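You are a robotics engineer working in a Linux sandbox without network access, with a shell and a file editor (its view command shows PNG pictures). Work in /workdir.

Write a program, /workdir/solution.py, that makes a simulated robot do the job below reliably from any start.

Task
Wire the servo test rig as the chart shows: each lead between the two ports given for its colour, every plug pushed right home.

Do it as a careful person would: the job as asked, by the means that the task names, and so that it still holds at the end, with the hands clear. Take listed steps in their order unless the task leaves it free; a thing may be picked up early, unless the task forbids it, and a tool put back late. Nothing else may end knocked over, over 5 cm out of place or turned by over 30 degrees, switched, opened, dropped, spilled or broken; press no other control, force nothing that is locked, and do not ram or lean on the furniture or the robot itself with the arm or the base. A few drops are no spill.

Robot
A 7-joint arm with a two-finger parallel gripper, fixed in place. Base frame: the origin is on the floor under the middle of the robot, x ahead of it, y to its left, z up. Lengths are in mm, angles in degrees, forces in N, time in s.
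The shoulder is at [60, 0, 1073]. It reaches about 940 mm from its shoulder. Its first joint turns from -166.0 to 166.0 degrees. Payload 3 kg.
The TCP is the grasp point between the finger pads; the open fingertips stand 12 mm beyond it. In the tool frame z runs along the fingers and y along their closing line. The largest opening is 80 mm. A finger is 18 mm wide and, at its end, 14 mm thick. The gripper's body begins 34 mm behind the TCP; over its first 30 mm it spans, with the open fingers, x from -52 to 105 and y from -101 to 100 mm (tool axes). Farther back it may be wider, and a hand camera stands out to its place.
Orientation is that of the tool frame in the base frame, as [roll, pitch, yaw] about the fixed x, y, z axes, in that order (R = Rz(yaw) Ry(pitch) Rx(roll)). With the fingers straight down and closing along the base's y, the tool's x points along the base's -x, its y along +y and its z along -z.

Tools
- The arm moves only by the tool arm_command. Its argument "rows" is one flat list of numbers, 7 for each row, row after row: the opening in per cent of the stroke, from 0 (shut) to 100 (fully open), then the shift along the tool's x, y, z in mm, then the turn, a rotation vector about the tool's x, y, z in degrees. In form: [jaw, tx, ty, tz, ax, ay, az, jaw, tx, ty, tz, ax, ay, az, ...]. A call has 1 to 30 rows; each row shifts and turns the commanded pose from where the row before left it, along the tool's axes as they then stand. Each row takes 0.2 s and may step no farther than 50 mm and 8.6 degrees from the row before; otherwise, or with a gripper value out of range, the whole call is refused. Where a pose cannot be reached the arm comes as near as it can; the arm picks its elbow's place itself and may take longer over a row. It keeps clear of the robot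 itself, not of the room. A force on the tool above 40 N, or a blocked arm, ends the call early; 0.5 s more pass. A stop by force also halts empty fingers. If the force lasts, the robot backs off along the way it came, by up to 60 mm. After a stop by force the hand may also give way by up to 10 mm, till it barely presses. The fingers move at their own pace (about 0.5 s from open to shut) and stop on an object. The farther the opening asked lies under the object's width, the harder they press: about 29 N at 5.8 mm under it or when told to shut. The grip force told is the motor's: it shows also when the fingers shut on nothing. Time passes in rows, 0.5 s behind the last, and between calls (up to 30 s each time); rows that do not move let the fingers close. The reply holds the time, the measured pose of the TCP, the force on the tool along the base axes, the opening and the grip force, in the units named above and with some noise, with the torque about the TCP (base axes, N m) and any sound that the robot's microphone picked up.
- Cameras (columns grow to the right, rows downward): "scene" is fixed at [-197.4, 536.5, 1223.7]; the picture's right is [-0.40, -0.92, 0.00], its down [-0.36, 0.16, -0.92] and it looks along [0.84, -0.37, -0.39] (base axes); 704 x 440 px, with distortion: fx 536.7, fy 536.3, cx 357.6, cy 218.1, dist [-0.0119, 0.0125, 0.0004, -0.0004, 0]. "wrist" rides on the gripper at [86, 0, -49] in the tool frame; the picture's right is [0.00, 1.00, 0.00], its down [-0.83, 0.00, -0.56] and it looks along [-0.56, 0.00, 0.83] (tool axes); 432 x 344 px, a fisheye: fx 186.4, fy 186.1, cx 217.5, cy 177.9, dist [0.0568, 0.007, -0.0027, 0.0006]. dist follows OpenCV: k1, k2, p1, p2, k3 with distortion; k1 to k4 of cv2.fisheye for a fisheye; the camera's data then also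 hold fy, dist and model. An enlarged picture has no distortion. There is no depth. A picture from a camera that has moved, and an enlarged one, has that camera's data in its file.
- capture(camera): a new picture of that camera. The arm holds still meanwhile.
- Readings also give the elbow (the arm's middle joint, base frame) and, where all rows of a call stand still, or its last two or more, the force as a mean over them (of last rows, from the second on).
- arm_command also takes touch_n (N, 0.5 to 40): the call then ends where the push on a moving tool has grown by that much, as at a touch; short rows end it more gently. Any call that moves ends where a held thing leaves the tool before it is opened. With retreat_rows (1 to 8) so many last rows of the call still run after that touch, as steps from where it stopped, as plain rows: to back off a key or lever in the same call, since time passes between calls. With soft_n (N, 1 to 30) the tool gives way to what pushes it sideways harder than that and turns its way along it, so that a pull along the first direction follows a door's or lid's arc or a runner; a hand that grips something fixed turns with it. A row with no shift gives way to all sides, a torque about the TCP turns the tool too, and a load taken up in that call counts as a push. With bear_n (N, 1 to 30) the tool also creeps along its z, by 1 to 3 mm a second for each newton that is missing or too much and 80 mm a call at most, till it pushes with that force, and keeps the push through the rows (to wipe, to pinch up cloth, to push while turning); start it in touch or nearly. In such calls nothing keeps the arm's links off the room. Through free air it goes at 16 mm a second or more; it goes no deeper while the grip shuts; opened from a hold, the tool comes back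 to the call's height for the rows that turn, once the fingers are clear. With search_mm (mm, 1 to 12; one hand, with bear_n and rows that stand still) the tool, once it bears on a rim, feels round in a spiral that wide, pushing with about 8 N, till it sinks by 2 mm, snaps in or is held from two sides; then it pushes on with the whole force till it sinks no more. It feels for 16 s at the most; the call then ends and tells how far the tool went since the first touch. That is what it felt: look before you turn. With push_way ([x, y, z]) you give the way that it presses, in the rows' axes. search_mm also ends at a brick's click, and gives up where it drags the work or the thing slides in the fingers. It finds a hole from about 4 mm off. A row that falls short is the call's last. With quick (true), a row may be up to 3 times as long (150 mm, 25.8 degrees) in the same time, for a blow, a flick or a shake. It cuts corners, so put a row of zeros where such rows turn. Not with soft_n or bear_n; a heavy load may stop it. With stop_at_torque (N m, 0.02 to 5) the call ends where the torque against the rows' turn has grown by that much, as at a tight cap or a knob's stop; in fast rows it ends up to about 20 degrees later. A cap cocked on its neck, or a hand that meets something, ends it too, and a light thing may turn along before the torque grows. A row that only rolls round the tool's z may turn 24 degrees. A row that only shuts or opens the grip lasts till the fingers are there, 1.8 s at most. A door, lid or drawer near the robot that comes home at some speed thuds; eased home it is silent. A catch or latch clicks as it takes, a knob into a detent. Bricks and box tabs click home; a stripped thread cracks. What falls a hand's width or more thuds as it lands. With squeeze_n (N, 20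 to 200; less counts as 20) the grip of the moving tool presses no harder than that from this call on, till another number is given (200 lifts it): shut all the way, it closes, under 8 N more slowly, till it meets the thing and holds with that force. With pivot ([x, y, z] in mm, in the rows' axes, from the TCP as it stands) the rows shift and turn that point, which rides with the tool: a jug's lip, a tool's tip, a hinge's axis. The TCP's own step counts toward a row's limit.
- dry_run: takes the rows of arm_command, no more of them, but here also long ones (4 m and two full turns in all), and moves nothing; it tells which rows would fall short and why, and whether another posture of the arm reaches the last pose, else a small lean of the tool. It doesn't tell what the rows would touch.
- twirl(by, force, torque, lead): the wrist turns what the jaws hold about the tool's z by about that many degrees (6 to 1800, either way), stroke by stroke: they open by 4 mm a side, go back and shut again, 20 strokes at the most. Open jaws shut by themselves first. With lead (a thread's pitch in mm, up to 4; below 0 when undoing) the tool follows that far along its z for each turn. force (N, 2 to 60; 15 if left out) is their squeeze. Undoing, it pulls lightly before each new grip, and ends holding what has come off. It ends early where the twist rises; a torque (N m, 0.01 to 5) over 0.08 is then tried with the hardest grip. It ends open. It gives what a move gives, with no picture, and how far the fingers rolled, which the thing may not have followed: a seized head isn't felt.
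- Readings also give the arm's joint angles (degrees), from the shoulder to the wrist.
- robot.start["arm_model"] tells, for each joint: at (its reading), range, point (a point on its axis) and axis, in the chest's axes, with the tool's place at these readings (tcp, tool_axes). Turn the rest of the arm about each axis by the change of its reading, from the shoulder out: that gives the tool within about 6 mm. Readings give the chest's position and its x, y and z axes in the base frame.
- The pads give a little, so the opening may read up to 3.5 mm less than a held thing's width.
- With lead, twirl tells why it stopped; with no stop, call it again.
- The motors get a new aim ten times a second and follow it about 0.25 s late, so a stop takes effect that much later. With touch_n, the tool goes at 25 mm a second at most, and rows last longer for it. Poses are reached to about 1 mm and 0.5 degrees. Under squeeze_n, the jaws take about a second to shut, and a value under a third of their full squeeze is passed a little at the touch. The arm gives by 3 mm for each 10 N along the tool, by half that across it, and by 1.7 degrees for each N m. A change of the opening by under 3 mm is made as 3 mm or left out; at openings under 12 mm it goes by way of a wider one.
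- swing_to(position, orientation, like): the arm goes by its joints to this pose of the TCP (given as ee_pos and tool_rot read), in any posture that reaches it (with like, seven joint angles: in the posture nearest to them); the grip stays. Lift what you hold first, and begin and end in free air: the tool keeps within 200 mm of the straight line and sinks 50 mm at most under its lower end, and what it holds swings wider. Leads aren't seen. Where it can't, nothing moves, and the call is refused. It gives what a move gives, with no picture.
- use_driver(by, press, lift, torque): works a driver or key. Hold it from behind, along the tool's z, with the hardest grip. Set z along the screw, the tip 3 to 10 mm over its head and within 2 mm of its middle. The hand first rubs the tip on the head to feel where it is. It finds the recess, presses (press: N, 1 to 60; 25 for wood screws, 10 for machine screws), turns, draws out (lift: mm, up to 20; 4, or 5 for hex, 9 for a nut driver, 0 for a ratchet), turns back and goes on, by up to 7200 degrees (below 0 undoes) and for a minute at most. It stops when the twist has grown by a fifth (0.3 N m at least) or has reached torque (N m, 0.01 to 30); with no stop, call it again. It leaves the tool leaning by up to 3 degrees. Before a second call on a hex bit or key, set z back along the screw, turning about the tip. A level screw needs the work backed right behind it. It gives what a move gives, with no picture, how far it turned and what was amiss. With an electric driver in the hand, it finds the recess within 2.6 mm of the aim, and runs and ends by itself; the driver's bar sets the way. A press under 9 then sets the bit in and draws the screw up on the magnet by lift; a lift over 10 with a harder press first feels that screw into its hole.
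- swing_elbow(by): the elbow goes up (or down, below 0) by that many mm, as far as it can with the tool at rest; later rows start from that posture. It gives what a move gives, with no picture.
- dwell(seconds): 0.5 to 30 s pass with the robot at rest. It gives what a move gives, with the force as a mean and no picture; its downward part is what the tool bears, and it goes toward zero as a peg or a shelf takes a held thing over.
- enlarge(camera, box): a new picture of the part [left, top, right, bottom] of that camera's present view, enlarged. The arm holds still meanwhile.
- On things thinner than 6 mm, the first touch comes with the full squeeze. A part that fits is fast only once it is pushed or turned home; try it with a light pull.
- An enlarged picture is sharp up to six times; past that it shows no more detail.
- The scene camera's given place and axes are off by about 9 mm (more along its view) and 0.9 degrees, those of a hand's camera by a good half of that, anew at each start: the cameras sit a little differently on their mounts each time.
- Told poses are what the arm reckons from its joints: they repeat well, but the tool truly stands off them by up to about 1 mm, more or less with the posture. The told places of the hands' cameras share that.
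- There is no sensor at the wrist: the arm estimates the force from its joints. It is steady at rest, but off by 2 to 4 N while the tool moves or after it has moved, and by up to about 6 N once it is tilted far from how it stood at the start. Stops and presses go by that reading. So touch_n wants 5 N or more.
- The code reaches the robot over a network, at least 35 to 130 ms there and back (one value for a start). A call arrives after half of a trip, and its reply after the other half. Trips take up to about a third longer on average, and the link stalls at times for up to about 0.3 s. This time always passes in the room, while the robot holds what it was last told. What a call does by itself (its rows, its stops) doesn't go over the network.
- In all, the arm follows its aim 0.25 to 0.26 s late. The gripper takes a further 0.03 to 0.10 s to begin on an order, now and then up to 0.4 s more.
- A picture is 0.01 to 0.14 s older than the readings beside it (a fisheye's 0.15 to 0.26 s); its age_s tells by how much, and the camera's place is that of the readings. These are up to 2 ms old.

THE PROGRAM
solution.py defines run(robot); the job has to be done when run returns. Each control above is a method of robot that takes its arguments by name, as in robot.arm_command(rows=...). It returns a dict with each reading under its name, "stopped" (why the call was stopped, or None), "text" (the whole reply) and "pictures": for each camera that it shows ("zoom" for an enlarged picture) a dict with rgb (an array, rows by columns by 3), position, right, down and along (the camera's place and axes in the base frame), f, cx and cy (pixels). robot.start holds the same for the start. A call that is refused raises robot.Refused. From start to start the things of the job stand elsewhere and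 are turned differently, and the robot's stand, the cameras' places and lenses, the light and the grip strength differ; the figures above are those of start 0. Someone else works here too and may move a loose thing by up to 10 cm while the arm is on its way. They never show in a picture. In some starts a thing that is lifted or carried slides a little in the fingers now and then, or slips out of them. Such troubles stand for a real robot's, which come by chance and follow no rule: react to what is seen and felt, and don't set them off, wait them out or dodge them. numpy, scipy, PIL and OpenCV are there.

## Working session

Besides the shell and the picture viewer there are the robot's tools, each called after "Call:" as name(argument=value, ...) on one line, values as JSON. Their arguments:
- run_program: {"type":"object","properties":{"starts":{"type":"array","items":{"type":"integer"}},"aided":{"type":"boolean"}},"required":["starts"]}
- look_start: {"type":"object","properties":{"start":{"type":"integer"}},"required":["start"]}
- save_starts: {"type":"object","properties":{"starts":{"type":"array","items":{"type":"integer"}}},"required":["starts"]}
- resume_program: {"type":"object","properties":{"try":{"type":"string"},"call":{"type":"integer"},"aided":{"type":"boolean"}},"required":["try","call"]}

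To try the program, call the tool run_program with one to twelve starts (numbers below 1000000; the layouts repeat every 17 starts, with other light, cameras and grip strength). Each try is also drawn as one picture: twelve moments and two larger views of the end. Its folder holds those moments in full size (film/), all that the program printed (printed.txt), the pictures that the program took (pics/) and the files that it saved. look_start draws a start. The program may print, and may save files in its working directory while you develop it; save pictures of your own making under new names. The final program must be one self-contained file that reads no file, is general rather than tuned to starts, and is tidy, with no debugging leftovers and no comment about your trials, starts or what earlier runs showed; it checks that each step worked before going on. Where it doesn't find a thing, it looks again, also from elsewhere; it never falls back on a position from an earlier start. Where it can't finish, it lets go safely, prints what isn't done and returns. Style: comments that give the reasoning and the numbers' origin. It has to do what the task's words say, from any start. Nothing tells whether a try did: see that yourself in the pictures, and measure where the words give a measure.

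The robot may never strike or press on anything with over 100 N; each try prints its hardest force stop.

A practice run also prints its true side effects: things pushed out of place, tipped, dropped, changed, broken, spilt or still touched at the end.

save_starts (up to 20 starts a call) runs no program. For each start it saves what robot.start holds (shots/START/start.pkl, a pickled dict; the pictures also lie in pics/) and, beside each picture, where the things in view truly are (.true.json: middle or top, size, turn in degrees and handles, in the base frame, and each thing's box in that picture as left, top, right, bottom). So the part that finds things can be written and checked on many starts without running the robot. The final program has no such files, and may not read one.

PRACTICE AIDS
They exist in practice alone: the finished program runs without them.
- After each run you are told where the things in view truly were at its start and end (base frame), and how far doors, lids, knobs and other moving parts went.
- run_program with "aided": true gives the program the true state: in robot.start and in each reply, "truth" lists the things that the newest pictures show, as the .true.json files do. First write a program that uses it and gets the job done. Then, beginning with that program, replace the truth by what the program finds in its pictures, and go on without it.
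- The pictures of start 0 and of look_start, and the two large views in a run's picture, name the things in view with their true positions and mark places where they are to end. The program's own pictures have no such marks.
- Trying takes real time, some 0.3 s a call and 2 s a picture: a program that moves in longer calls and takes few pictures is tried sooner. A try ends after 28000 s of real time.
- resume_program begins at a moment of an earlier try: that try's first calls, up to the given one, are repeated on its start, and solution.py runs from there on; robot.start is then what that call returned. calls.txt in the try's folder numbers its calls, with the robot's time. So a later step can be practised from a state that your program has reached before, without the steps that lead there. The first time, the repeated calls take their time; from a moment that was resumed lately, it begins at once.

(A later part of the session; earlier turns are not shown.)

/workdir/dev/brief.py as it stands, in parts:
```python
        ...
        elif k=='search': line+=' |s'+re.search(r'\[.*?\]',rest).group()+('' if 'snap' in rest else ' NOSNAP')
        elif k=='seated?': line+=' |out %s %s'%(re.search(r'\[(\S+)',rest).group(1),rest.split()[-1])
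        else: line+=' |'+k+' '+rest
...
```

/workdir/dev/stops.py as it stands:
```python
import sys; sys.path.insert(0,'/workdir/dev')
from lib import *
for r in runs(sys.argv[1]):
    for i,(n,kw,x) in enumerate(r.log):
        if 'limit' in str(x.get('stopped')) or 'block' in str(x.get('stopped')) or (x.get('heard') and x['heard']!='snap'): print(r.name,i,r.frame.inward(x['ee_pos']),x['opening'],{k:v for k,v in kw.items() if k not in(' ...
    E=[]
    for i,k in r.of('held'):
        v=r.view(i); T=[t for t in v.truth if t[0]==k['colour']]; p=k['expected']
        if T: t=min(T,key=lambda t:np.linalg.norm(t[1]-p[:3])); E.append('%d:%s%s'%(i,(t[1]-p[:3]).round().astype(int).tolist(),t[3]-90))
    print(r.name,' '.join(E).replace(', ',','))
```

Call:
run_program(starts=[0,3,16,2,5,10], aided=true)

```text
start 0: the program ran to its end; ended at 836 s after 366 calls; force stops 0; side effects: none; picture: runs/008_start0/film.png
truly, at the start (base frame, mm): green test lead middle [336.0, 365.0, 742.0]; green test plug middle [396.0, 484.0, 746.0], turned -36.0 degrees; green test plug middle [433.0, 457.0, 746.0], turned -36.0 degrees; red test lead middle [359.0, 255.0, 742.0]; red test plug middle [420.0, 370.0, 746.0], turned -38.0 degrees; red test plug middle [457.0, 341.0, 746.0], turned -38.0 degrees; yellow test lead middle [475.0, 144.0, 742.0]; yellow test plug middle [525.0, 268.0, 746.0], turned -32.0 degrees; yellow test plug middle [564.0, 243.0, 746.0], turned -32.0 degrees; black test lead middle [585.0, 104.0, 744.0]; black test plug middle [631.0, 228.0, 746.0], turned -30.0 degrees; black test plug middle [668.0, 202.0, 746.0], turned -29.0 degrees; white test lead middle [615.0, 60.0, 742.0]; white test plug middle [698.0, 163.0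, 746.0], turned -44.0 degrees; white test plug middle [728.0, 130.0, 746.0], turned -49.0 degrees; blue test lead middle [681.0, -88.0, 742.0]
truly, at the end (base frame, mm): green test lead middle [657.0, 106.0, 757.0]; green test plug middle [775.0, 159.0, 783.0], turned -45.0 degrees; green test plug middle [722.0, 212.0, 783.0], turned -45.0 degrees; red test lead middle [418.0, 340.0, 759.0]; red test plug middle [472.0, 462.0, 783.0], turned -45.0 degrees; red test plug middle [535.0, 399.0, 783.0], turned -45.0 degrees; yellow test lead middle [671.0, 99.0, 763.0]; yellow test plug middle [825.0, 108.0, 783.0], turned 135.0 degrees; yellow test plug middle [674.0, 260.0, 783.0], turned -45.0 degrees; black test lead middle [462.0, 329.0, 776.0]; black test plug middle [636.0, 298.0, 783.0], turned -45.0 degrees; black test plug middle [445.0, 489.0, 783.0], turned 135.0 degrees; white test lead middle [512.0, 249.0, 757.0]; white test plug middle [612.0, 322.0, 783.0], turned -45.0 degrees; white test plug middle [558.0, 368.0, 783.0], turned -44.0 degrees; blue test lead middle [666.0, 96.0, 759.0]
.9,   11.2]), 0.81), ('blue', array([-188.5, -191.2,    5.9,  149.1,    0.4,    0.6]), 0.36)]
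[350 800s] grasp -4 0 [-203.3 -242.1   14.   -43.7    0. ] floor 2.0 gap 21 cost 0.0 [0. 0. 0.] True
[353 809s] down [ 0.1 -0.4  0.4] [ 0.9  1.3 -0.6] None
[354 810s] shut 11.3 29.2 [ 0.6  1.4 -0.5]
[355 814s] lifted True 11.3 [0.8 0.8 0.1]
[360 827s] entered 8.5 [-8.5 -1.1 -0. ] [-2.1 -0.4 -0.8] False
[361 829s] bear [-1.3 -1.3  0.2] snap None
[365 833s] seated? yellow 11 [-1.8 -0.2 -0.   0.   0.  -0.8] 0.83
[365 833s] seated [0, 1, 2, 3, 4, 5, 6, 7, 8, 9, 10, 11]
real 817 s, cpu 75 s, pictures 102
.......................................................................................................................................................................................................................................................................................................................................................................................................................................................................................................................................................................................................................................................................................................................................................................................................................................................................................................................................................................................................................................................................................................................................................................................................................................................................................................................................................................................................................................................................................................................................................................................................................................................................................................................................................................................................................................................................................................................................................................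.....

start 3: the program ran to its end; ended at 1081 s after 462 calls; force stops 0; side effects: none; picture: runs/008_start3/film.png
truly, at the start (base frame, mm): green test lead middle [409.0, 1.0, 745.0]; green test plug middle [506.0, 86.0, 746.0], turned -63.0 degrees; green test plug middle [539.0, 48.0, 746.0], turned -63.0 degrees; red test lead middle [410.0, -30.0, 744.0]; red test plug middle [550.0, -13.0, 746.0], turned -90.0 degrees; red test plug middle [525.0, -58.0, 746.0], turned -82.0 degrees; yellow test lead middle [452.0, -97.0, 742.0]; yellow test plug middle [585.0, -97.0, 746.0], turned -100.0 degrees; yellow test plug middle [577.0, -142.0, 746.0], turned -100.0 degrees; black test lead middle [435.0, -217.0, 742.0]; black test plug middle [566.0, -213.0, 746.0], turned -99.0 degrees; black test plug middle [559.0, -258.0, 746.0], turned -99.0 degrees; white test lead middle [431.0, -315.0, 743.0]; white test plug middle [563.0, -326.0, 746.0], turned -108.0 degrees; white test plug middle [549.0, -370.0, 746.0], turned -108.0 degrees; blue test lead middle [341.0, -381.0, 742.0]
truly, at the end (base frame, mm): green test lead middle [487.0, -371.0, 770.0]; green test plug middle [610.0, -385.0, 783.0], turned 90.0 degrees; green test plug middle [610.0, -311.0, 783.0], turned 91.0 degrees; red test lead middle [488.0, 5.0, 756.0]; red test plug middle [610.0, 43.0, 783.0], turned -90.0 degrees; red test plug middle [610.0, -46.0, 783.0], turned -90.0 degrees; yellow test lead middle [493.0, -356.0, 759.0]; yellow test plug middle [610.0, -457.0, 783.0], turned 90.0 degrees; yellow test plug middle [602.0, -242.0, 782.0], turned -92.0 degrees; black test lead middle [514.0, -37.0, 769.0]; black test plug middle [610.0, -189.0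, 783.0], turned -90.0 degrees; black test plug middle [610.0, 81.0, 783.0], turned 90.0 degrees; white test lead middle [483.0, -122.0, 763.0]; white test plug middle [610.0, -84.0, 783.0], turned -90.0 degrees; white test plug middle [610.0, -155.0, 783.0], turned -90.0 degrees; blue test lead middle [490.0, -351.0, 756.0]
), 0.3), ('green', array([-166.4,  -51.9,    6.7,   59.6,   -0.3,    0.3]), 0.76)]
[446 1047s] grasp -4 0 [-168.4  -55.4   14.    59.6    0. ] floor 2.0 gap 19 cost 0.0 [0. 0. 0.] True
[449 1056s] down [ 0.6  0.1 -0.2] [-1.4  2.5 -0.6] None
[450 1057s] shut 11.1 36.0 [-1.4  2.5 -0.7]
[451 1061s] lifted True 11.1 [ 0.4  2.6 -1.2]
[456 1073s] entered 10.0 [-7.  -0.3  0.2] [-1.5  2.7 -0.3] False
[457 1075s] bear [-0.  -0.4  0.2] snap None
[461 1079s] seated? green 8 [-0.1 -0.4  0.   0.   0.  -2. ] 0.81
[461 1079s] seated [0, 1, 2, 3, 4, 5, 6, 7, 8, 9, 10, 11]
real 1114 s, cpu 98 s, pictures 131
..................................................................................................................................................................................................................................................................................................................................................................................................................................................................................................................................................................................................................................................................................................................................................................................................................................................................................................................................................................................................................................................................................................................................................................................................................................................................................................................................................................................................................................................................................................................................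..........................................................................................................................................................................................................................................................................................................................................................................................................................................

start 16: the program ran to its end; ended at 967 s after 412 calls; force stops 0; side effects: none; picture: runs/008_start16/film.png
truly, at the start (base frame, mm): green test lead middle [221.0, 365.0, 742.0]; green test plug middle [295.0, 475.0, 746.0], turned -44.0 degrees; green test plug middle [328.0, 443.0, 746.0], turned -44.0 degrees; red test lead middle [336.0, 192.0, 741.0]; red test plug middle [412.0, 297.0, 746.0], turned -47.0 degrees; red test plug middle [444.0, 265.0, 746.0], turned -47.0 degrees; yellow test lead middle [353.0, 445.0, 743.0]; yellow test plug middle [465.0, 516.0, 746.0], turned -72.0 degrees; yellow test plug middle [480.0, 472.0, 746.0], turned -72.0 degrees; black test lead middle [454.0, 276.0, 742.0]; black test plug middle [536.0, 377.0, 746.0], turned -49.0 degrees; black test plug middle [566.0, 342.0, 746.0], turned -49.0 degrees; white test lead middle [521.0, 233.0, 742.0]; white test plug middle [628.0, 312.0, 746.0], turned -64.0 degrees; white test plug middle [648.0, 271.0, 746.0], turned -64.0 degrees; blue test lead middle [544.0, 51.0, 742.0]
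truly, at the end (base frame, mm): green test lead middle [636.0, 187.0, 764.0]; green test plug middle [687.0, 318.0, 783.0], turned -45.0 degrees; green test plug middle [735.0, 261.0, 783.0], turned -45.0 degrees; red test lead middle [390.0, 449.0, 759.0]; red test plug middle [500.0, 505.0, 783.0], turned -45.0 degrees; red test plug middle [437.0, 568.0, 783.0], turned -45.0 degrees; yellow test lead middle [636.0, 210.0, 768.0]; yellow test plug middle [790.0, 215.0, 783.0], turned 138.0 degrees; yellow test plug middle [639.0, 366.0, 783.0], turned -45.0 degrees; black test lead middle [430.0, 426.0, 761.0]; black test plug middle [410.0, 595.0, 783.0], turned -45.0 degrees; black test plug middle [601.0, 404.0, 783.0], turned -45.0 degrees; white test lead middle [457.0, 372.0, 767.0]; white test plug middle [577.0, 428.0, 783.0], turned -45.0 degrees; white test plug middle [526.0, 478.0, 783.0], turned 131.0 degrees; blue test lead middle [630.0, 204.0, 758.0]
  1.6,    3.3]), 0.71), ('black', array([-195.3,  209.3,    8.1, -114.9,    4.4,    5.6]), 0.32)]
[396 936s] grasp -4 0 [-172.3  254.5   14.7   60.5    5. ] floor 2.0 gap 20 cost 0.0 [0. 0. 0.] True
[399 943s] down [ 0.3 -0.   0.1] [ 0.2 -0.5  1.2] None
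[400 944s] shut 11.2 29.3 [ 0.  -0.7  1.2]
[401 947s] lifted True 11.2 [-0.1 -1.3 -0.7]
[406 958s] entered 10.1 [-6.9 -0.3 -0.1] [-2.8 -1.1  0.7] False
[407 961s] bear [ 1.1 -0.4  0.2] snap None
[411 964s] seated? black 0 [2.7 0.2 0.  0.  0.  0.6] 0.67
[411 964s] seated [0, 1, 2, 3, 4, 5, 6, 7, 8, 9, 10, 11]
real 914 s, cpu 79 s, pictures 114
............................................................................................................................................................................................................................................................................................................................................................................................................................................................................................................................................................................................................................................................................................................................................................................................................................................................................................................................................................................................................................................................................................................................................................................................................................................................................................................................................................................................................................................................................................................................................................................................................................................................................................................................................................................................................................................................................................................................................................................

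start 2: the program ran to its end; ended at 871 s after 377 calls; force stops 0; side effects: none; picture: runs/008_start2/film.png
truly, at the start (base frame, mm): green test lead middle [405.0, 339.0, 742.0]; green test plug middle [432.0, 469.0, 746.0], turned -22.0 degrees; green test plug middle [475.0, 452.0, 746.0], turned -22.0 degrees; red test lead middle [393.0, 256.0, 745.0]; red test plug middle [471.0, 364.0, 746.0], turned -45.0 degrees; red test plug middle [521.0, 299.0, 750.0], turned -62.0 degrees; yellow test lead middle [502.0, 270.0, 742.0]; yellow test plug middle [624.0, 324.0, 746.0], turned -73.0 degrees; yellow test plug middle [635.0, 278.0, 746.0], turned -76.0 degrees; black test lead middle [566.0, 158.0, 742.0]; black test plug middle [680.0, 221.0, 746.0], turned -71.0 degrees; black test plug middle [695.0, 177.0, 746.0], turned -71.0 degrees; white test lead middle [743.0, 5.0, 742.0]; white test plug middle [739.0, 136.0, 746.0], turned -10.0 degrees; white test plug middle [784.0, 133.0, 746.0], turned -9.0 degrees; blue test lead middle [714.0, -21.0, 745.0]
truly, at the end (base frame, mm): green test lead middle [733.0, 92.0, 758.0]; green test plug middle [793.0, 212.0, 783.0], turned -45.0 degrees; green test plug middle [845.0, 159.0, 783.0], turned -45.0 degrees; red test lead middle [489.0, 341.0, 757.0]; red test plug middle [543.0, 462.0, 783.0], turned -45.0 degrees; red test plug middle [606.0, 399.0, 783.0], turned -45.0 degrees; yellow test lead middle [750.0, 113.0, 760.0]; yellow test plug middle [896.0, 109.0, 783.0], turned -45.0 degrees; yellow test plug middle [745.0, 260.0, 783.0], turned -44.0 degrees; black test lead middle [540.0, 324.0, 760.0]; black test plug middle [707.0, 298.0, 783.0], turned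 -45.0 degrees; black test plug middle [516.0, 489.0, 783.0], turned 135.0 degrees; white test lead middle [560.0, 265.0, 759.0]; white test plug middle [632.0, 372.0, 783.0], turned -45.0 degrees; white test plug middle [683.0, 322.0, 783.0], turned -45.0 degrees; blue test lead middle [736.0, 96.0, 761.0]
e [7]
[361 838s] close [('blue', array([-184.2,  -64. ,    6.3,   61. ,    0.9,   -0. ]), 0.79)]
[361 838s] grasp -4 0 [-186.1  -67.5   14.    61.     0. ] floor 2.0 gap 19 cost 0.0 [0. 0. 0.] True
[364 846s] down [ 0.6 -0.4  0.4] [-1.4 -0.4  2.2] None
[365 847s] shut 11.0 36.3 [-1.2 -0.3  2.3]
[366 851s] lifted True 11.0 [0.6 0.6 2.5]
[371 863s] entered 9.3 [-7.7 -0.3  0.6] [-3.2 -0.1  3.2] False
[372 865s] bear [ 0.8 -0.5  0.6] snap None
[376 869s] seated? blue 7 [-0.4  0.  -0.   0.   0.  -1.8] 0.85
[376 869s] seated [0, 1, 2, 3, 4, 5, 6, 7, 8, 9, 10, 11]
real 870 s, cpu 75 s, pictures 109
....................................................................................................................................................................................................................................................................................................................................................................................................................................................................................................................................................................................................................................................................................................................................................................................................................................................................................................................................................................................................................................................................................................................................................................................................................................................................................................................................................................................................................................................................................................................................................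........................................................................................................................................................................................................................................................................................................................................................................................................................

start 5: the program ran to its end; ended at 872 s after 364 calls; force stops 0; side effects: none; picture: runs/008_start5/film.png
truly, at the start (base frame, mm): green test lead middle [336.0, 526.0, 742.0]; green test plug middle [358.0, 657.0, 746.0], turned -19.0 degrees; green test plug middle [401.0, 642.0, 746.0], turned -19.0 degrees; red test lead middle [338.0, 314.0, 742.0]; red test plug middle [409.0, 424.0, 746.0], turned -42.0 degrees; red test plug middle [434.0, 400.0, 746.0], turned -38.0 degrees; yellow test lead middle [428.0, 404.0, 743.0]; yellow test plug middle [529.0, 488.0, 746.0], turned -59.0 degrees; yellow test plug middle [553.0, 448.0, 746.0], turned -59.0 degrees; black test lead middle [474.0, 325.0, 742.0]; black test plug middle [593.0, 367.0, 746.0], turned -83.0 degrees; black test plug middle [609.0, 323.0, 746.0], turned -83.0 degrees; white test lead middle [631.0, 212.0, 742.0]; white test plug middle [695.0, 329.0, 746.0], turned -38.0 degrees; white test plug middle [731.0, 300.0, 746.0], turned -38.0 degrees; blue test lead middle [711.0, 27.0, 742.0]
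truly, at the end (base frame, mm): green test lead middle [654.0, 242.0, 759.0]; green test plug middle [722.0, 353.0, 783.0], turned -45.0 degrees; green test plug middle [775.0, 301.0, 783.0], turned -45.0 degrees; red test lead middle [415.0, 496.0, 757.0]; red test plug middle [535.0, 541.0, 783.0], turned -45.0 degrees; red test plug middle [472.0, 603.0, 783.0], turned -45.0 degrees; yellow test lead middle [667.0, 242.0, 757.0]; yellow test plug middle [674.0, 401.0, 783.0], turned -45.0 degrees; yellow test plug middle [825.0, 250.0, 783.0], turned -45.0 degrees; black test lead middle [471.0, 465.0, 766.0]; black test plug middle [636.0, 439.0, 783.0], turned -45.0 degrees; black test plug middle [445.0, 630.0, 783.0], turned -149.0 degrees; white test lead middle [494.0, 403.0, 757.0]; white test plug middle [562.0, 514.0, 783.0], turned -45.0 degrees; white test plug middle [612.0, 463.0, 783.0], turned -45.0 degrees; blue test lead middle [664.0, 235.0, 761.0]
-54.1,    5.5,   62.3,    0.8,   -0.3]), 0.8)]
[347 836s] grasp -4 0 [-193.3  -57.6   14.    62.3    0. ] floor 2.0 gap 19 cost 0.0 [0. 0. 0.] True
[350 844s] down [ 0.6 -0.3  0.3] [ 1.8 -1.   1.2] None
[351 845s] shut 11.0 39.3 [ 1.8 -0.9  1.2]
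[352 849s] lifted True 11.0 [-1.3 -0.4 -1.1]
[357 861s] entered 8.9 [-8.1  0.1 -0.2] [-5.4  0.4 -2. ] False
[358 864s] bear [-5.3  0.1 -0.1] NOSNAP None
[359 866s] bear [-5.1  0.1 -0.1] NOSNAP None
[363 870s] seated? blue 7 [-6.1 -0.3 -0.   0.   0.   0.1] 0.85
[363 870s] seated [0, 1, 2, 3, 4, 5, 6, 7, 8, 9, 10, 11]
real 833 s, cpu 73 s, pictures 100
............................................................................................................................................................................................................................................................................................................................................................................................................................................................................................................................................................................................................................................................................................................................................................................................................................................................................................................................................................................................................................................................................................................................................................................................................................................................................................................................................................................................................................................................................................................................................................................................................................................................................................................................................................................................................................................................................................................................................................................

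start 10: the program ran to its end; ended at 1042 s after 429 calls; force stops 0; side effects: none; picture: runs/008_start10/film.png
truly, at the start (base frame, mm): green test lead middle [415.0, -234.0, 742.0]; green test plug middle [491.0, -344.0, 746.0], turned -155.0 degrees; green test plug middle [449.0, -363.0, 746.0], turned -155.0 degrees; red test lead middle [198.0, -299.0, 742.0]; red test plug middle [315.0, -356.0, 746.0], turned -126.0 degrees; red test plug middle [288.0, -393.0, 746.0], turned -126.0 degrees; yellow test lead middle [247.0, -399.0, 742.0]; yellow test plug middle [378.0, -418.0, 746.0], turned -134.0 degrees; yellow test plug middle [346.0, -451.0, 746.0], turned -134.0 degrees; black test lead middle [93.0, -437.0, 742.0]; black test plug middle [196.0, -517.0, 746.0], turned -138.0 degrees; black test plug middle [162.0, -548.0, 746.0], turned -138.0 degrees; white test lead middle [59.0, -550.0, 742.0]; white test plug middle [171.0, -621.0, 746.0], turned -132.0 degrees; white test plug middle [140.0, -655.0, 746.0], turned -132.0 degrees; blue test lead middle [-39.0, -587.0, 742.0]
truly, at the end (base frame, mm): green test lead middle [112.0, -595.0, 766.0]; green test plug middle [212.0, -652.0, 783.0], turned -135.0 degrees; green test plug middle [159.0, -704.0, 783.0], turned 45.0 degrees; red test lead middle [340.0, -347.0, 759.0]; red test plug middle [462.0, -401.0, 783.0], turned -135.0 degrees; red test plug middle [399.0, -464.0, 783.0], turned -135.0 degrees; yellow test lead middle [122.0, -591.0, 762.0]; yellow test plug middle [108.0, -755.0, 783.0], turned 45.0 degrees; yellow test plug middle [260.0, -604.0, 783.0], turned 45.0 degrees; black test lead middle [322.0, -401.0, 767.0]; black test plug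 middle [298.0, -565.0, 783.0], turned -135.0 degrees; black test plug middle [489.0, -374.0, 783.0], turned -109.0 degrees; white test lead middle [262.0, -424.0, 757.0]; white test plug middle [317.0, -536.0, 782.0], turned -136.0 degrees; white test plug middle [372.0, -491.0, 783.0], turned -135.0 degrees; blue test lead middle [103.0, -598.0, 772.0]
06s] close [('blue', array([-183.5, -201.5,    5.8,  -81.2,    0.8,    0.5]), 0.76)]
[413 1006s] grasp -4 0 [-184.1 -197.6   14.   -81.2    0. ] floor 2.0 gap 19 cost 0.0 [0. 0. 0.] True
[416 1015s] down [ 0.4 -0.2 -0.5] [-0.6  0.3  2.8] None
[417 1016s] shut 11.2 31.2 [-0.8  0.2  2.7]
[418 1020s] lifted True 11.2 [-2.2  1.1  0.5]
[423 1032s] entered 8.0 [-9.  -1.1 -1.4] [-5.2 -1.8  0.3] False
[424 1035s] bear [-2.1 -1.3 -1.1] snap None
[428 1039s] seated? blue 10 [-1.1 -0.2  0.   0.   0.  -2.5] 0.84
[428 1039s] seated [0, 1, 2, 3, 4, 5, 6, 7, 8, 9, 10, 11]
real 973 s, cpu 77 s, pictures 114
....................................................................................................................................................................................................................................................................................................................................................................................................................................................................................................................................................................................................................................................................................................................................................................................................................................................................................................................................................................................................................................................................................................................................................................................................................................................................................................................................................................................................................................................................................................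........................................................................................................................................................................................................................................................................................................................................................................................................................................................................
```

```bash
cd /workdir && sed -i "s/        elif k=='seated?'/        elif k=='bear': line+=' |b'+re.search(r'\\\\[.*?\\\\]',rest).group()+('' if 'snap' in rest else ' NOSNAP')\n        elif k=='layout': line+=' |L'+rest.split(']')[0]+']'\n        elif k=='seated?'/" dev/brief.py && python dev/brief.py 008 | sed 's/ f2.0//g' ; python dev/stops.py 008
```

```text
## 008_start0
 |order ('white', 'green', 'red', 'black', 'blue', 'yellow')
23 white [3, 4] |29 -4 0 [-71.3 -140.7 14. 0.7 0.] g21 c0.0 |11.3 |L4 [-140. 110.] |e8.5 |b[-0. -1.4 -0.9] |out 0.4 0.71
52 white [3] |58 -4 0 [-138.2 99.9 15.1 84. -7.] g19 c0.0 |11.3 |e7.4 |b[-3.2 -1.7 -0.9] NOSNAP |b[-2.8 -1.7 -1.] NOSNAP |out -11.2 0.62
76 green [8, 9] |82 -4 0 [-52. 253.6 15.4 8.9 10.] g19 c0.2 |11.3 |L8 [-160. -190.] |e9.0 |b[-0.1 -0.9 -0.4] |out -1. 0.8
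105 green [9] |111 -4 45 [-94.3 -194.1 15.4 -27.4 10.] g42 c3.4 |11.3 |e-10.1 |s[-9.8 -1.7 -0.4] |out -0.8 0.78
128 red [1, 2] |134 -4 0 [-115.2 155.6 14. 6.8 0.] g19 c0.0 |11.3 |L2 [-140. 240.] |e0.3 |s[0.7 -1.1 -0.6] |out -0.5 0.77
156 red [1] |162 -4 0 [-168.7 268.1 14. 57.5 0.] g19 c0.0 |11.3 |e9.1 |b[1.4 -1.1 -0.4] |out -0.4 0.78
179 black [0, 5] |185 -4 0 [-73.4 -49.6 15.4 13.4 10.] g20 c0.2 |11.3 |L5 [-140. 280.] |e11.1 |b[0.7 -0.7 -1.1] |out 2.7 0.69
208 black [0] |214 2 25 [-173.1 234.3 14. 86.3 0.] g32 c2.2 |11.3 |e6.8 |s[3.1 -1.3 1.2] |out -1.5 0.66
231 blue [7, 10] |237 -4 0 [-138. -264.5 14. 30.7 0.] g19 c0.0 |11.3 |L10 [-130. -80.] |e8.9 |b[-0.4 -1.3 -0.3] |out -0.7 0.84
259 blue [7] |265 -1 0 [-176.7 -71.4 14. 49.3 0.] g19 c0.2 |11.3 |e8.7 |b[0.3 -1.4 -0.3] |out -0.7 0.83
288 yellow [6, 11] |294 -4 0 [-107.8 8.6 16.5 13.6 0.] f4.5 g20 c2.7 [5.2 -21.4 0.] |300 2 -25 [-112.7 55. 14. -13.3 0.] g30 c6.7 [18.7 11.5 0.] |11.3 |L6 [-140. -270.] |e7.7 |b[0.2 -0.9 0.3] |out 3.8 0.6
324 yellow [11] |330 -4 0 [-200.8 -207.3 16.5 -42.7 0.] f4.5 g20 c0.8 |15.1 |lift True 14.9 [1.2 1.2 0.9] |laid [-210. -240. 70. 0. -0.3]
344 yellow [11] |350 -4 0 [-203.3 -242.1 14. -43.7 0.] g21 c0.0 |11.3 |e8.5 |b[-1.3 -1.3 0.2] |out -1.8 0.83 |seated [0, 1, 2, 3, 4, 5, 6, 7, 8, 9, 10, 11]
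real 817 s, cpu 75 s, pictures 102
## 008_start10
 |order ('yellow', 'white', 'green', 'red', 'black', 'blue')
23 yellow [6, 11] |29 -4 0 [-65.7 114.1 14. 1. 0.] g19 c0.0 |11.2 |L6 [-130. -200.] |e5.3 |laid [-170. 10. 70. 0. -0.8]
56 yellow [6, 11] |62 -4 0 [-204. -217.1 16.5 -23.8 0.] f4.5 g19 c0.8 |11.2 |L11 [-130. 20.] |e7.8 |b[-1.6 -1.7 0.1] |out -1. 0.83
84 yellow [6] |90 -4 0 [-154.7 20.7 14.7 93.8 5.] g19 c0.0 |11.2 |e9.3 |b[0.6 -0.7 -0.9] |out -1.6 0.83
107 white [3, 4] |113 -4 0 [-67.7 -176.2 14.7 2.5 5.] g20 c0.1 |11.2 |L3 [-140. 20.] |e8.7 |b[-0.2 -0.9 -0.7] |out -0.4 0.45
135 white [4] |141 -4 0 [-157. 10.8 14.7 -81.8 5.] g20 c0.0 |11.2 |e-3.2 |s[-9.8 -2. 2.2] NOSNAP |b[-9.7 -2.1 2.3] NOSNAP |b[-9.7 -2.1 2.3] NOSNAP |out -8. 0.62
160 green [8, 9] |166 -7 0 [-45. 297.8 16.4 -20.3 20.] g19 c0.6 |11.2 |L8 [-170. -220.] |e6.2 |b[0.3 -2.7 -0.4] |out -0.7 0.8
189 green [9] |195 -4 0 [-207.2 -224.8 16.5 -31. 0.] f4.5 g19 c0.8 |11.2 |e3.9 |s[-11.6 -0.6 1.7] NOSNAP |laid [-185. -205. 70. 0. 0.3]
216 green [9] |222 -4 0 [-181.1 -246.1 17.5 -20.7 -7.] f4.5 g19 c0.8 |11.2 |e8.9 |b[-1.9 -1. -0.5] |out -0.7 0.8
239 red [1, 2] |245 -4 0 [-145.7 120.4 14. 12.9 0.] g19 c0.0 |11.2 |L2 [-140. 240.] |e0.4 |s[0.6 -0.7 -0.6] |out -1.5 0.77
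267 red [1] |273 -4 0 [-171.1 269.7 14. 58.4 0.] g19 c0.0 |11.2 |e9.8 |b[1.3 -0.9 0.] |out -1.6 0.8
290 black [0, 5] |296 -4 0 [-125.6 -38.2 14.7 -3. 5.] g19 c0.5 |11.2 |L5 [-140. 280.] |e10.2 |b[0.2 -1.2 0.] |out 2.3 0.67
319 black [0] |325 2 0 [-180.1 239.8 16.6 69.9 5.] f3.9 g19 c0.4 |15.1 |lift True 15.1 [-2.3 1.3 -1.3] |laid [-255. 130. 70. -0. 2.6]
339 black [0] |345 -4 0 [-244.1 137.9 14. 60. 0.] g19 c0.0 |11.5 |e1.1 |s[1.9 -0.9 -1.4] |out 2.7 0.65
362 blue [7, 10] |368 -4 0 [-125.5 -311.5 14. -16.6 0.] g19 c0.0 |11.2 |L7 [-140. -220.] |e8.6 |b[-0.4 -1.2 -0.4] |out -1. 0.85
392 blue [10] |398 -7 0 [-183.9 -189.4 14. -48.8 0.] g19 c4.3 [-16.6 -14.5 0.] |down [-0.1 -0.1 9.6] [-2. 1.2 2.9] TOUCH
407 blue [10] |413 -4 0 [-184.1 -197.6 14. -81.2 0.] g19 c0.0 |11.2 |e8.0 |b[-2.1 -1.3 -1.1] |out -1.1 0.84 |seated [0, 1, 2, 3, 4, 5, 6, 7, 8, 9, 10, 11]
real 973 s, cpu 77 s, pictures 114
## 008_start16
 |order ('white', 'blue', 'yellow', 'green', 'red', 'black')
23 white [3, 4] |29 -4 0 [-64.7 -82.4 14. -18.5 0.] g22 c0.0 |11.2 |L4 [-140. 120.] |e-1.5 |s[-1.2 -0.9 -0.9] |out -1.1 0.58
57 white [3] |63 -4 0 [-225. 25.1 16.5 175.6 0.] f4.5 g19 c12.8 |down [0. -0.5 7.3] [-0.9 1.1 1.6] TOUCH
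72 white [3] |78 -4 0 [-200.4 141.6 14. 50.1 0.] g20 c0.0 |11.2 |e7.8 |b[1.8 -1.1 -1.2] |out -10.4 0.57
95 blue [7, 10] |101 -4 0 [-190.2 -261.6 14. -13.6 0.] g19 c0.0 |11.2 |L10 [-140. -90.] |e-1.2 |s[-0.6 -0.8 -0.2] |out -1. 0.85
123 blue [7] |129 -4 0 [-163.3 -70.6 14. 57.5 0.] g19 c0.0 |11.2 |e9.4 |b[0.9 -1. -0.2] |out -0.5 0.84
146 yellow [6, 11] |152 -30 0 [-61.2 190.6 16.4 -27. 20.] g13 c6.9 False |158 -4 0 [-58.9 137.6 16.4 -26.7 20.] g19 c2.5 [-20.9 -6.9 0.] |11.2 |L6 [-140. -270.] |e8.8 |b[-0.7 -2.4 0.2] |out -0.5 0.83
183 yellow [11] |189 2 0 [-175. -221.5 14.9 -54.2 0.] f2.9 g20 c5.8 |15.4 |lift True 15.4 [-0.3 -0.6 -1.2] |laid [-195. -250. 70. -0. 1.1]
203 yellow [11] |209 -4 0 [-196.4 -250.1 14. -39.7 0.] g20 c0.0 |11.5 |e9.5 |b[-0.9 -1.1 0.2] |out -0.5 0.79
226 green [8, 9] |232 -4 0 [-183.8 219.3 14. 1.4 0.] g19 c0.0 |11.2 |L9 [-150. -80.] |e3.4 |laid [-205. -245. 70. 0. -0.9]
258 green [8, 9] |264 -4 0 [-205.1 -244.3 14.1 -1. 0.] f2.1 g22 c0.0 |11.2 |L9 [-160. -80.] |e-1.0 |s[-6.4 -0.9 0.1] NOSNAP |b[-6.1 -1.2 0.3] NOSNAP |b[-5.9 -1.2 0.3] NOSNAP |out -6.2 0.81
288 green [8] |294 -4 0 [-167. -46.1 14. 57.8 0.] g19 c0.0 |11.2 |e8.7 |b[1.3 -1. -0.2] |out 0. 0.81
311 red [1, 2] |317 -4 0 [-226.6 56.9 16.5 -2.4 0.] f4.5 g19 c0.8 |11.2 |L2 [-140. 240.] |e0.1 |s[0.5 -1. 0.] |out -1.4 0.72
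339 red [1] |345 -4 0 [-135.1 231.3 14. 94.6 0.] g19 c0.0 |11.2 |e9.3 |b[1.1 -0.8 -0.6] |out -0.8 0.78
362 black [0, 5] |368 -4 0 [-87.8 -19.8 14.7 -4.2 5.] g19 c0.0 |11.2 |L5 [-140. 280.] |e0.3 |s[1. -0.9 0.3] |out 2.9 0.64
390 black [0] |396 -4 0 [-172.3 254.5 14.7 60.5 5.] g20 c0.0 |11.2 |e10.1 |b[1.1 -0.4 0.2] |out 2.7 0.67 |seated [0, 1, 2, 3, 4, 5, 6, 7, 8, 9, 10, 11]
real 914 s, cpu 79 s, pictures 114
## 008_start2
 |order ('yellow', 'white', 'green', 'red', 'black', 'blue')
23 yellow [6, 11] |29 -7 0 [-88.7 42.7 16.4 -30.5 20.] g19 c2.5 [11.2 18.9 0.] |35 -7 0 [-64.4 82.4 16.4 -28.3 20.] g19 c0.6 |11.0 |L11 [-160. -90.] |e8.2 |b[-0.2 -2.1 0.4] |out -1.3 0.82
57 yellow [6] |63 -4 0 [-190.8 -103.9 14. 99.7 0.] g19 c0.0 |11.0 |e9.5 |b[0.6 -0.4 -0.7] |out -0.6 0.82
82 white [3, 4] |88 -10 -12 [-86.1 -180.4 15.9 24.4 15.] g24 c1.7 |94 -4 0 [-108.6 -141.6 14. 35.5 0.] g21 c1.9 [12.8 -17.9 0.] |11.0 |L4 [-130. 110.] |e0.8 |s[-0. 0.8 -0.4] |out -0.9 0.55
116 white [3] |122 -10 25 [-166.6 135.3 18.9 30.5 20.] f4.5 g29 c3.2 |10.7 |lift True 10.7 [1.6 1.1 1.4] |e2.6 |s[-5.8 2.3 -1.1] |out -11.5 0.48
143 green [8, 9] |149 -4 0 [-74.7 269.3 14.7 18.4 5.] g19 c0.1 |11.0 |L9 [-150. -90.] |e10.2 |b[0.3 -0.4 -0.9] |out -0.6 0.8
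172 green [8] |178 -4 0 [-189.9 -59. 14. 58.4 0.] g19 c0.0 |11.0 |e8.4 |b[0. -0.8 -0.5] |out -0.3 0.81
197 red [1, 2] |203 -4 45 [-157.1 211.5 16.5 64.2 0.] f4.5 g43 c4.0 |209 -4 45 [-150.2 228. 14. 60.7 0.] g42 c3.2 |22.6 |lift True 22.0 [-1. 0. 0.6] |laid [-210. 175. 70. -0. -0.9]
223 red [1, 2] |229 -4 0 [-208.6 124.2 14. -26.8 0.] g19 c0.0 |11.0 |L2 [-140. 240.] |e7.0 |b[-0.3 -0.5 0.3] |out -0.9 0.79
251 red [1] |257 -4 0 [-174.8 271.9 14. 60.2 0.] g19 c0.0 |11.0 |e9.1 |b[0.3 -0.2 -0.2] |out -0.9 0.78
274 black [0, 5] |280 -10 0 [-87.2 -36.8 16.4 -31.1 20.] g19 c0.8 |11.0 |L5 [-140. 280.] |e9.5 |b[-0.7 -2.3 -1.2] |out 2.7 0.68
303 black [0] |309 2 45 [-172.3 234.4 15.4 94.5 -7.] f2.4 g44 c5.1 |11.0 |e0.2 |s[-9.2 -0.8 1.] NOSNAP |b[-3.5 -1. 1.1] |out 2.2 0.69
327 blue [7, 10] |333 -4 0 [-138.7 -304.6 15.9 -36. 15.] g19 c0.3 |11.0 |L10 [-140. -90.] |e9.1 |b[-1.1 -2. 0.3] |out -0.3 0.85
355 blue [7] |361 -4 0 [-186.1 -67.5 14. 61. 0.] g19 c0.0 |11.0 |e9.3 |b[0.8 -0.5 0.6] |out -0.4 0.85 |seated [0, 1, 2, 3, 4, 5, 6, 7, 8, 9, 10, 11]
real 870 s, cpu 75 s, pictures 109
## 008_start3
 |order ('red', 'black', 'blue', 'yellow', 'white', 'green')
23 red [1, 2] |29 2 0 [-99. 129.8 14. 7.6 0.] g19 c0.5 |11.1 |L2 [-140. 250.] |e8.3 |b[-0.1 -0.1 0.7] |out -0.2 0.79
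51 red [1] |57 -4 0 [-171.7 279.1 14. 50.7 0.] g19 c0.0 |11.1 |e9.3 |b[-0. 0. 0.5] |out -0.5 0.79
74 black [0, 5] |80 -4 0 [-63.5 -23.7 14. -8.1 0.] g19 c0.0 |11.1 |L5 [-140. 280.] |e8.9 |b[0.3 0. -0.3] |out 2.7 0.69
103 black [0] |109 2 0 [-181.3 236.6 14.8 65. 0.] f2.8 g22 c1.3 |11.1 |e1.7 |s[1.3 -0.2 2.6] |out 2.9 0.71
126 blue [7, 10] |132 -4 0 [-159.5 -206.8 14. 4.4 0.] g19 c0.0 |11.1 |L10 [-140. -90.] |e7.6 |b[0.1 -0.2 -0.3] |out 0.3 0.85
154 blue [7] |160 -4 0 [-195.9 -83.2 20.8 -1.2 -20.] f6.5 g20 c0.0 |11.1 |e-6.7 |s[-23.6 5.1 1.9] NOSNAP |laid [-185. -50. 70. 0. -0.6]
182 blue [7] |188 -4 0 [-177.1 -41.5 15.6 60.4 -7.] f2.6 g19 c0.0 |11.1 |e9.9 |b[0.3 -0.8 0.4] |out -0.6 0.84
205 yellow [6, 11] |211 -4 0 [-56.1 47.9 16.4 -9.4 20.] g19 c0.5 |11.1 |L6 [-140. -270.] |e-0.1 |s[-9.2 -1.2 4.3] NOSNAP |b[-9.1 -1.3 4.4] NOSNAP |b[-9. -1.3 4.4] NOSNAP |out -9.9 0.86
236 yellow [11] |242 16 0 [-157.5 -236.8 14.3 -45. 0.] f2.3 g22 c8.0 False |11.1 |laid [-200. -260. 70. 0. 0.7]
257 yellow [11] |263 -4 0 [-215.5 -254.3 14. -30.2 0.] g20 c0.0 |11.1 |e8.2 |b[-0.6 -0.1 1.5] |out -0.5 0.84
280 white [3, 4] |286 -4 0 [-69.3 -134.5 16.4 -16.7 20.] g19 c0.4 |11.1 |L3 [-140. 20.] |e9.5 |b[-0.5 -0.7 0.5] |out -10.9 0.58
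314 white [4] |320 -4 0 [-171.1 -13.2 14. -56.9 0.] g21 c0.0 |11.1 |e8.9 |b[-1. -0.2 0.2] |out 0.5 0.73
341 green [8, 9] |347 -1 45 [-79.8 216.2 18.9 136. -20.] f4.5 g43 c24.3 [-15.3 -15.8 0.] False |353 2 45 [-102.3 217.3 15. 159.7 -7.] g42 c6.8 [-7.6 -20.6 0.] |11.1 |hoist failed [-100.8 217.6 166.5] [-0.6 2.6 0.2] 11.1 TOUCH
372 green [8, 9] |378 16 12 [-41.4 333.2 16.4 96. -20.] g23 c7.4 False |384 -30 0 [-99.8 216.1 17.6 154.8 -14.] f3.8 g13 c7.2 False |4.8 |lift True 4.4 [-0.4 2.6 -0.8] |laid [-133.7 216.1 130.1 96.6 -13.8] TOUCH
399 green [8, 9] |405 9 45 [-58.3 298.2 16.4 126.1 -20.] g42 c9.7 False |411 -4 0 [-142.4 237.1 17.2 122.1 0.] f5.2 g20 c5.2 [-21.4 4.9 0.] |12.2 |L9 [-150. -80.] |e4.4 |s[2.4 -0.4 5.1] |out -0.2 0.8
440 green [8] |446 -4 0 [-168.4 -55.4 14. 59.6 0.] g19 c0.0 |11.1 |e10.0 |b[-0. -0.4 0.2] |out -0.1 0.81 |seated [0, 1, 2, 3, 4, 5, 6, 7, 8, 9, 10, 11]
real 1114 s, cpu 98 s, pictures 131
## 008_start5
 |order ('yellow', 'red', 'white', 'green', 'black', 'blue')
23 yellow [6, 11] |29 -4 0 [-72.5 65.5 14.7 -13.4 5.] g19 c0.1 |11.0 |L11 [-140. -80.] |e10.4 |b[-0.1 0.1 -0.1] |out -0.6 0.83
51 yellow [6] |57 -4 0 [-185.8 -71.3 14. 44.3 0.] g19 c0.0 |11.0 |e9.3 |b[-0.3 0.4 -1.1] |out -0.9 0.84
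74 red [1, 2] |80 -4 0 [-190.2 112.9 14. 7. 0.] g19 c0.0 |11.0 |L1 [-140. 140.] |e7.9 |b[-0.4 0.6 -0.8] |out -1.1 0.82
102 red [2] |108 -4 0 [-149.5 137.2 14. -100.2 0.] g19 c0.0 |11.0 |e9.1 |b[-1.2 0.7 -0.1] |out -0.8 0.82
125 white [3, 4] |131 -4 0 [-54.2 -167.7 16.4 5.9 20.] g22 c0.4 |11.0 |L4 [-140. 120.] |e9.8 |b[0. 0.7 0.5] |out -0.2 0.59
153 white [3] |159 -4 0 [-170.8 157.5 14. 52.1 0.] g20 c0.0 |11.0 |e8.1 |b[0.2 0.4 -1.2] |out -0.8 0.65
176 green [8, 9] |182 -4 -25 [-45.1 305. 16.4 0.5 20.] g29 c2.1 |188 -4 0 [-62.7 345.7 15.4 25.4 10.] g19 c0.2 |11.0 |L8 [-190. -240.] |e7.8 |b[-0.8 1.5 0.2] |out -0.8 0.81
211 green [9] |217 -4 0 [-216.1 -254.8 14. -60. 0.] g19 c0.0 |11.0 |e9.2 |b[0.2 0.6 -0.7] |out -0.8 0.81
234 black [0, 5] |240 -4 0 [-100.9 -16.2 15.4 -38.1 10.] g19 c0.2 |11.0 |L5 [-140. 280.] |e9.9 |b[-0.5 -0.8 -0.4] |out 2. 0.66
262 black [0] |268 -4 0 [-193.3 231.7 17.1 55.8 -7.] f4.1 g20 c1.1 |11.3 |e0.0 |s[-16.7 -1.6 4.3] NOSNAP |laid [-240. 155. 70. -0. 3.8]
290 black [0] |296 -4 0 [-234.4 156.6 14.7 52.7 5.] g20 c0.0 |11.0 |e9.1 |b[-0.9 1.2 0.7] |out 2.8 0.68
313 blue [7, 10] |319 -4 0 [-135.9 -301.7 14.7 31.9 5.] g19 c0.1 |11.0 |L10 [-160. -60.] |e9.8 |b[-0.3 0.5 -1.2] |out -0.6 0.85
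341 blue [7] |347 -4 0 [-193.3 -57.6 14. 62.3 0.] g19 c0.0 |11.0 |e8.9 |b[-5.3 0.1 -0.1] NOSNAP |b[-5.1 0.1 -0.1] NOSNAP |out -6.1 0.85 |seated [0, 1, 2, 3, 4, 5, 6, 7, 8, 9, 10, 11]
real 833 s, cpu 73 s, pictures 100
008/0 43:[0,0,2]1 66:[-2,1,0]2 96:[0,0,0]2 119:[10,0,0]-2 147:[0,0,1]1 170:[-1,0,0]-1 199:[0,-1,1]-1 222:[4,-1,-1]-1 315:[0,0,0]1 358:[8,0,-1]2
008/10 43:[-3,0,0]1 75:[7,-1,-1]1 98:[5,-1,-1]3 126:[-1,0,0]0 149:[1,1,-2]-3 180:[-2,1,-1]1 203:[6,-1,-1]0 230:[7,-1,-1]1 258:[-2,-1,0]1 281:[-3,-1,-1]-1 310:[-2,-1,0]-1 353:[0,-4,1]5
008/16 42:[1,0,1]1 86:[5,-2,1]1 174:[1,2,-1]0 217:[9,1,-1]0 246:[1,0,0]5 277:[1,0,-1]7 302:[-1,0,0]-1 330:[1,0,0]1 353:[-1,0,1]0 381:[0,0,0]2 404:[-1,0,-1]1
008/2 48:[1,1,-2]-1 71:[0,0,0]0 107:[1,-2,1]4 130:[8,-2,1]-1 163:[1,-1,0]1 186:[0,-1,0]-1 242:[1,0,0]0 265:[0,0,0]-1 294:[2,2,1]-1 317:[11,1,-1]8
008/3 42:[1,0,0]-1 65:[1,0,0]-1 94:[0,0,1]1 117:[7,0,-2]1 225:[1,0,-1]-5 271:[8,0,-1]1 299:[2,1,-1]1 328:[2,0,1]-1 427:[7,0,-3]8 454:[8,0,1]0
008/5 42:[-2,0,0]-1 65:[-1,0,1]0 93:[-1,0,1]-1 116:[1,0,0]0 144:[-1,-1,-1]0 167:[-1,0,1]1 202:[-1,0,0]0 225:[0,0,1]-1 253:[0,1,0]0 276:[3,-2,2]15 304:[3,3,-1]-2
```

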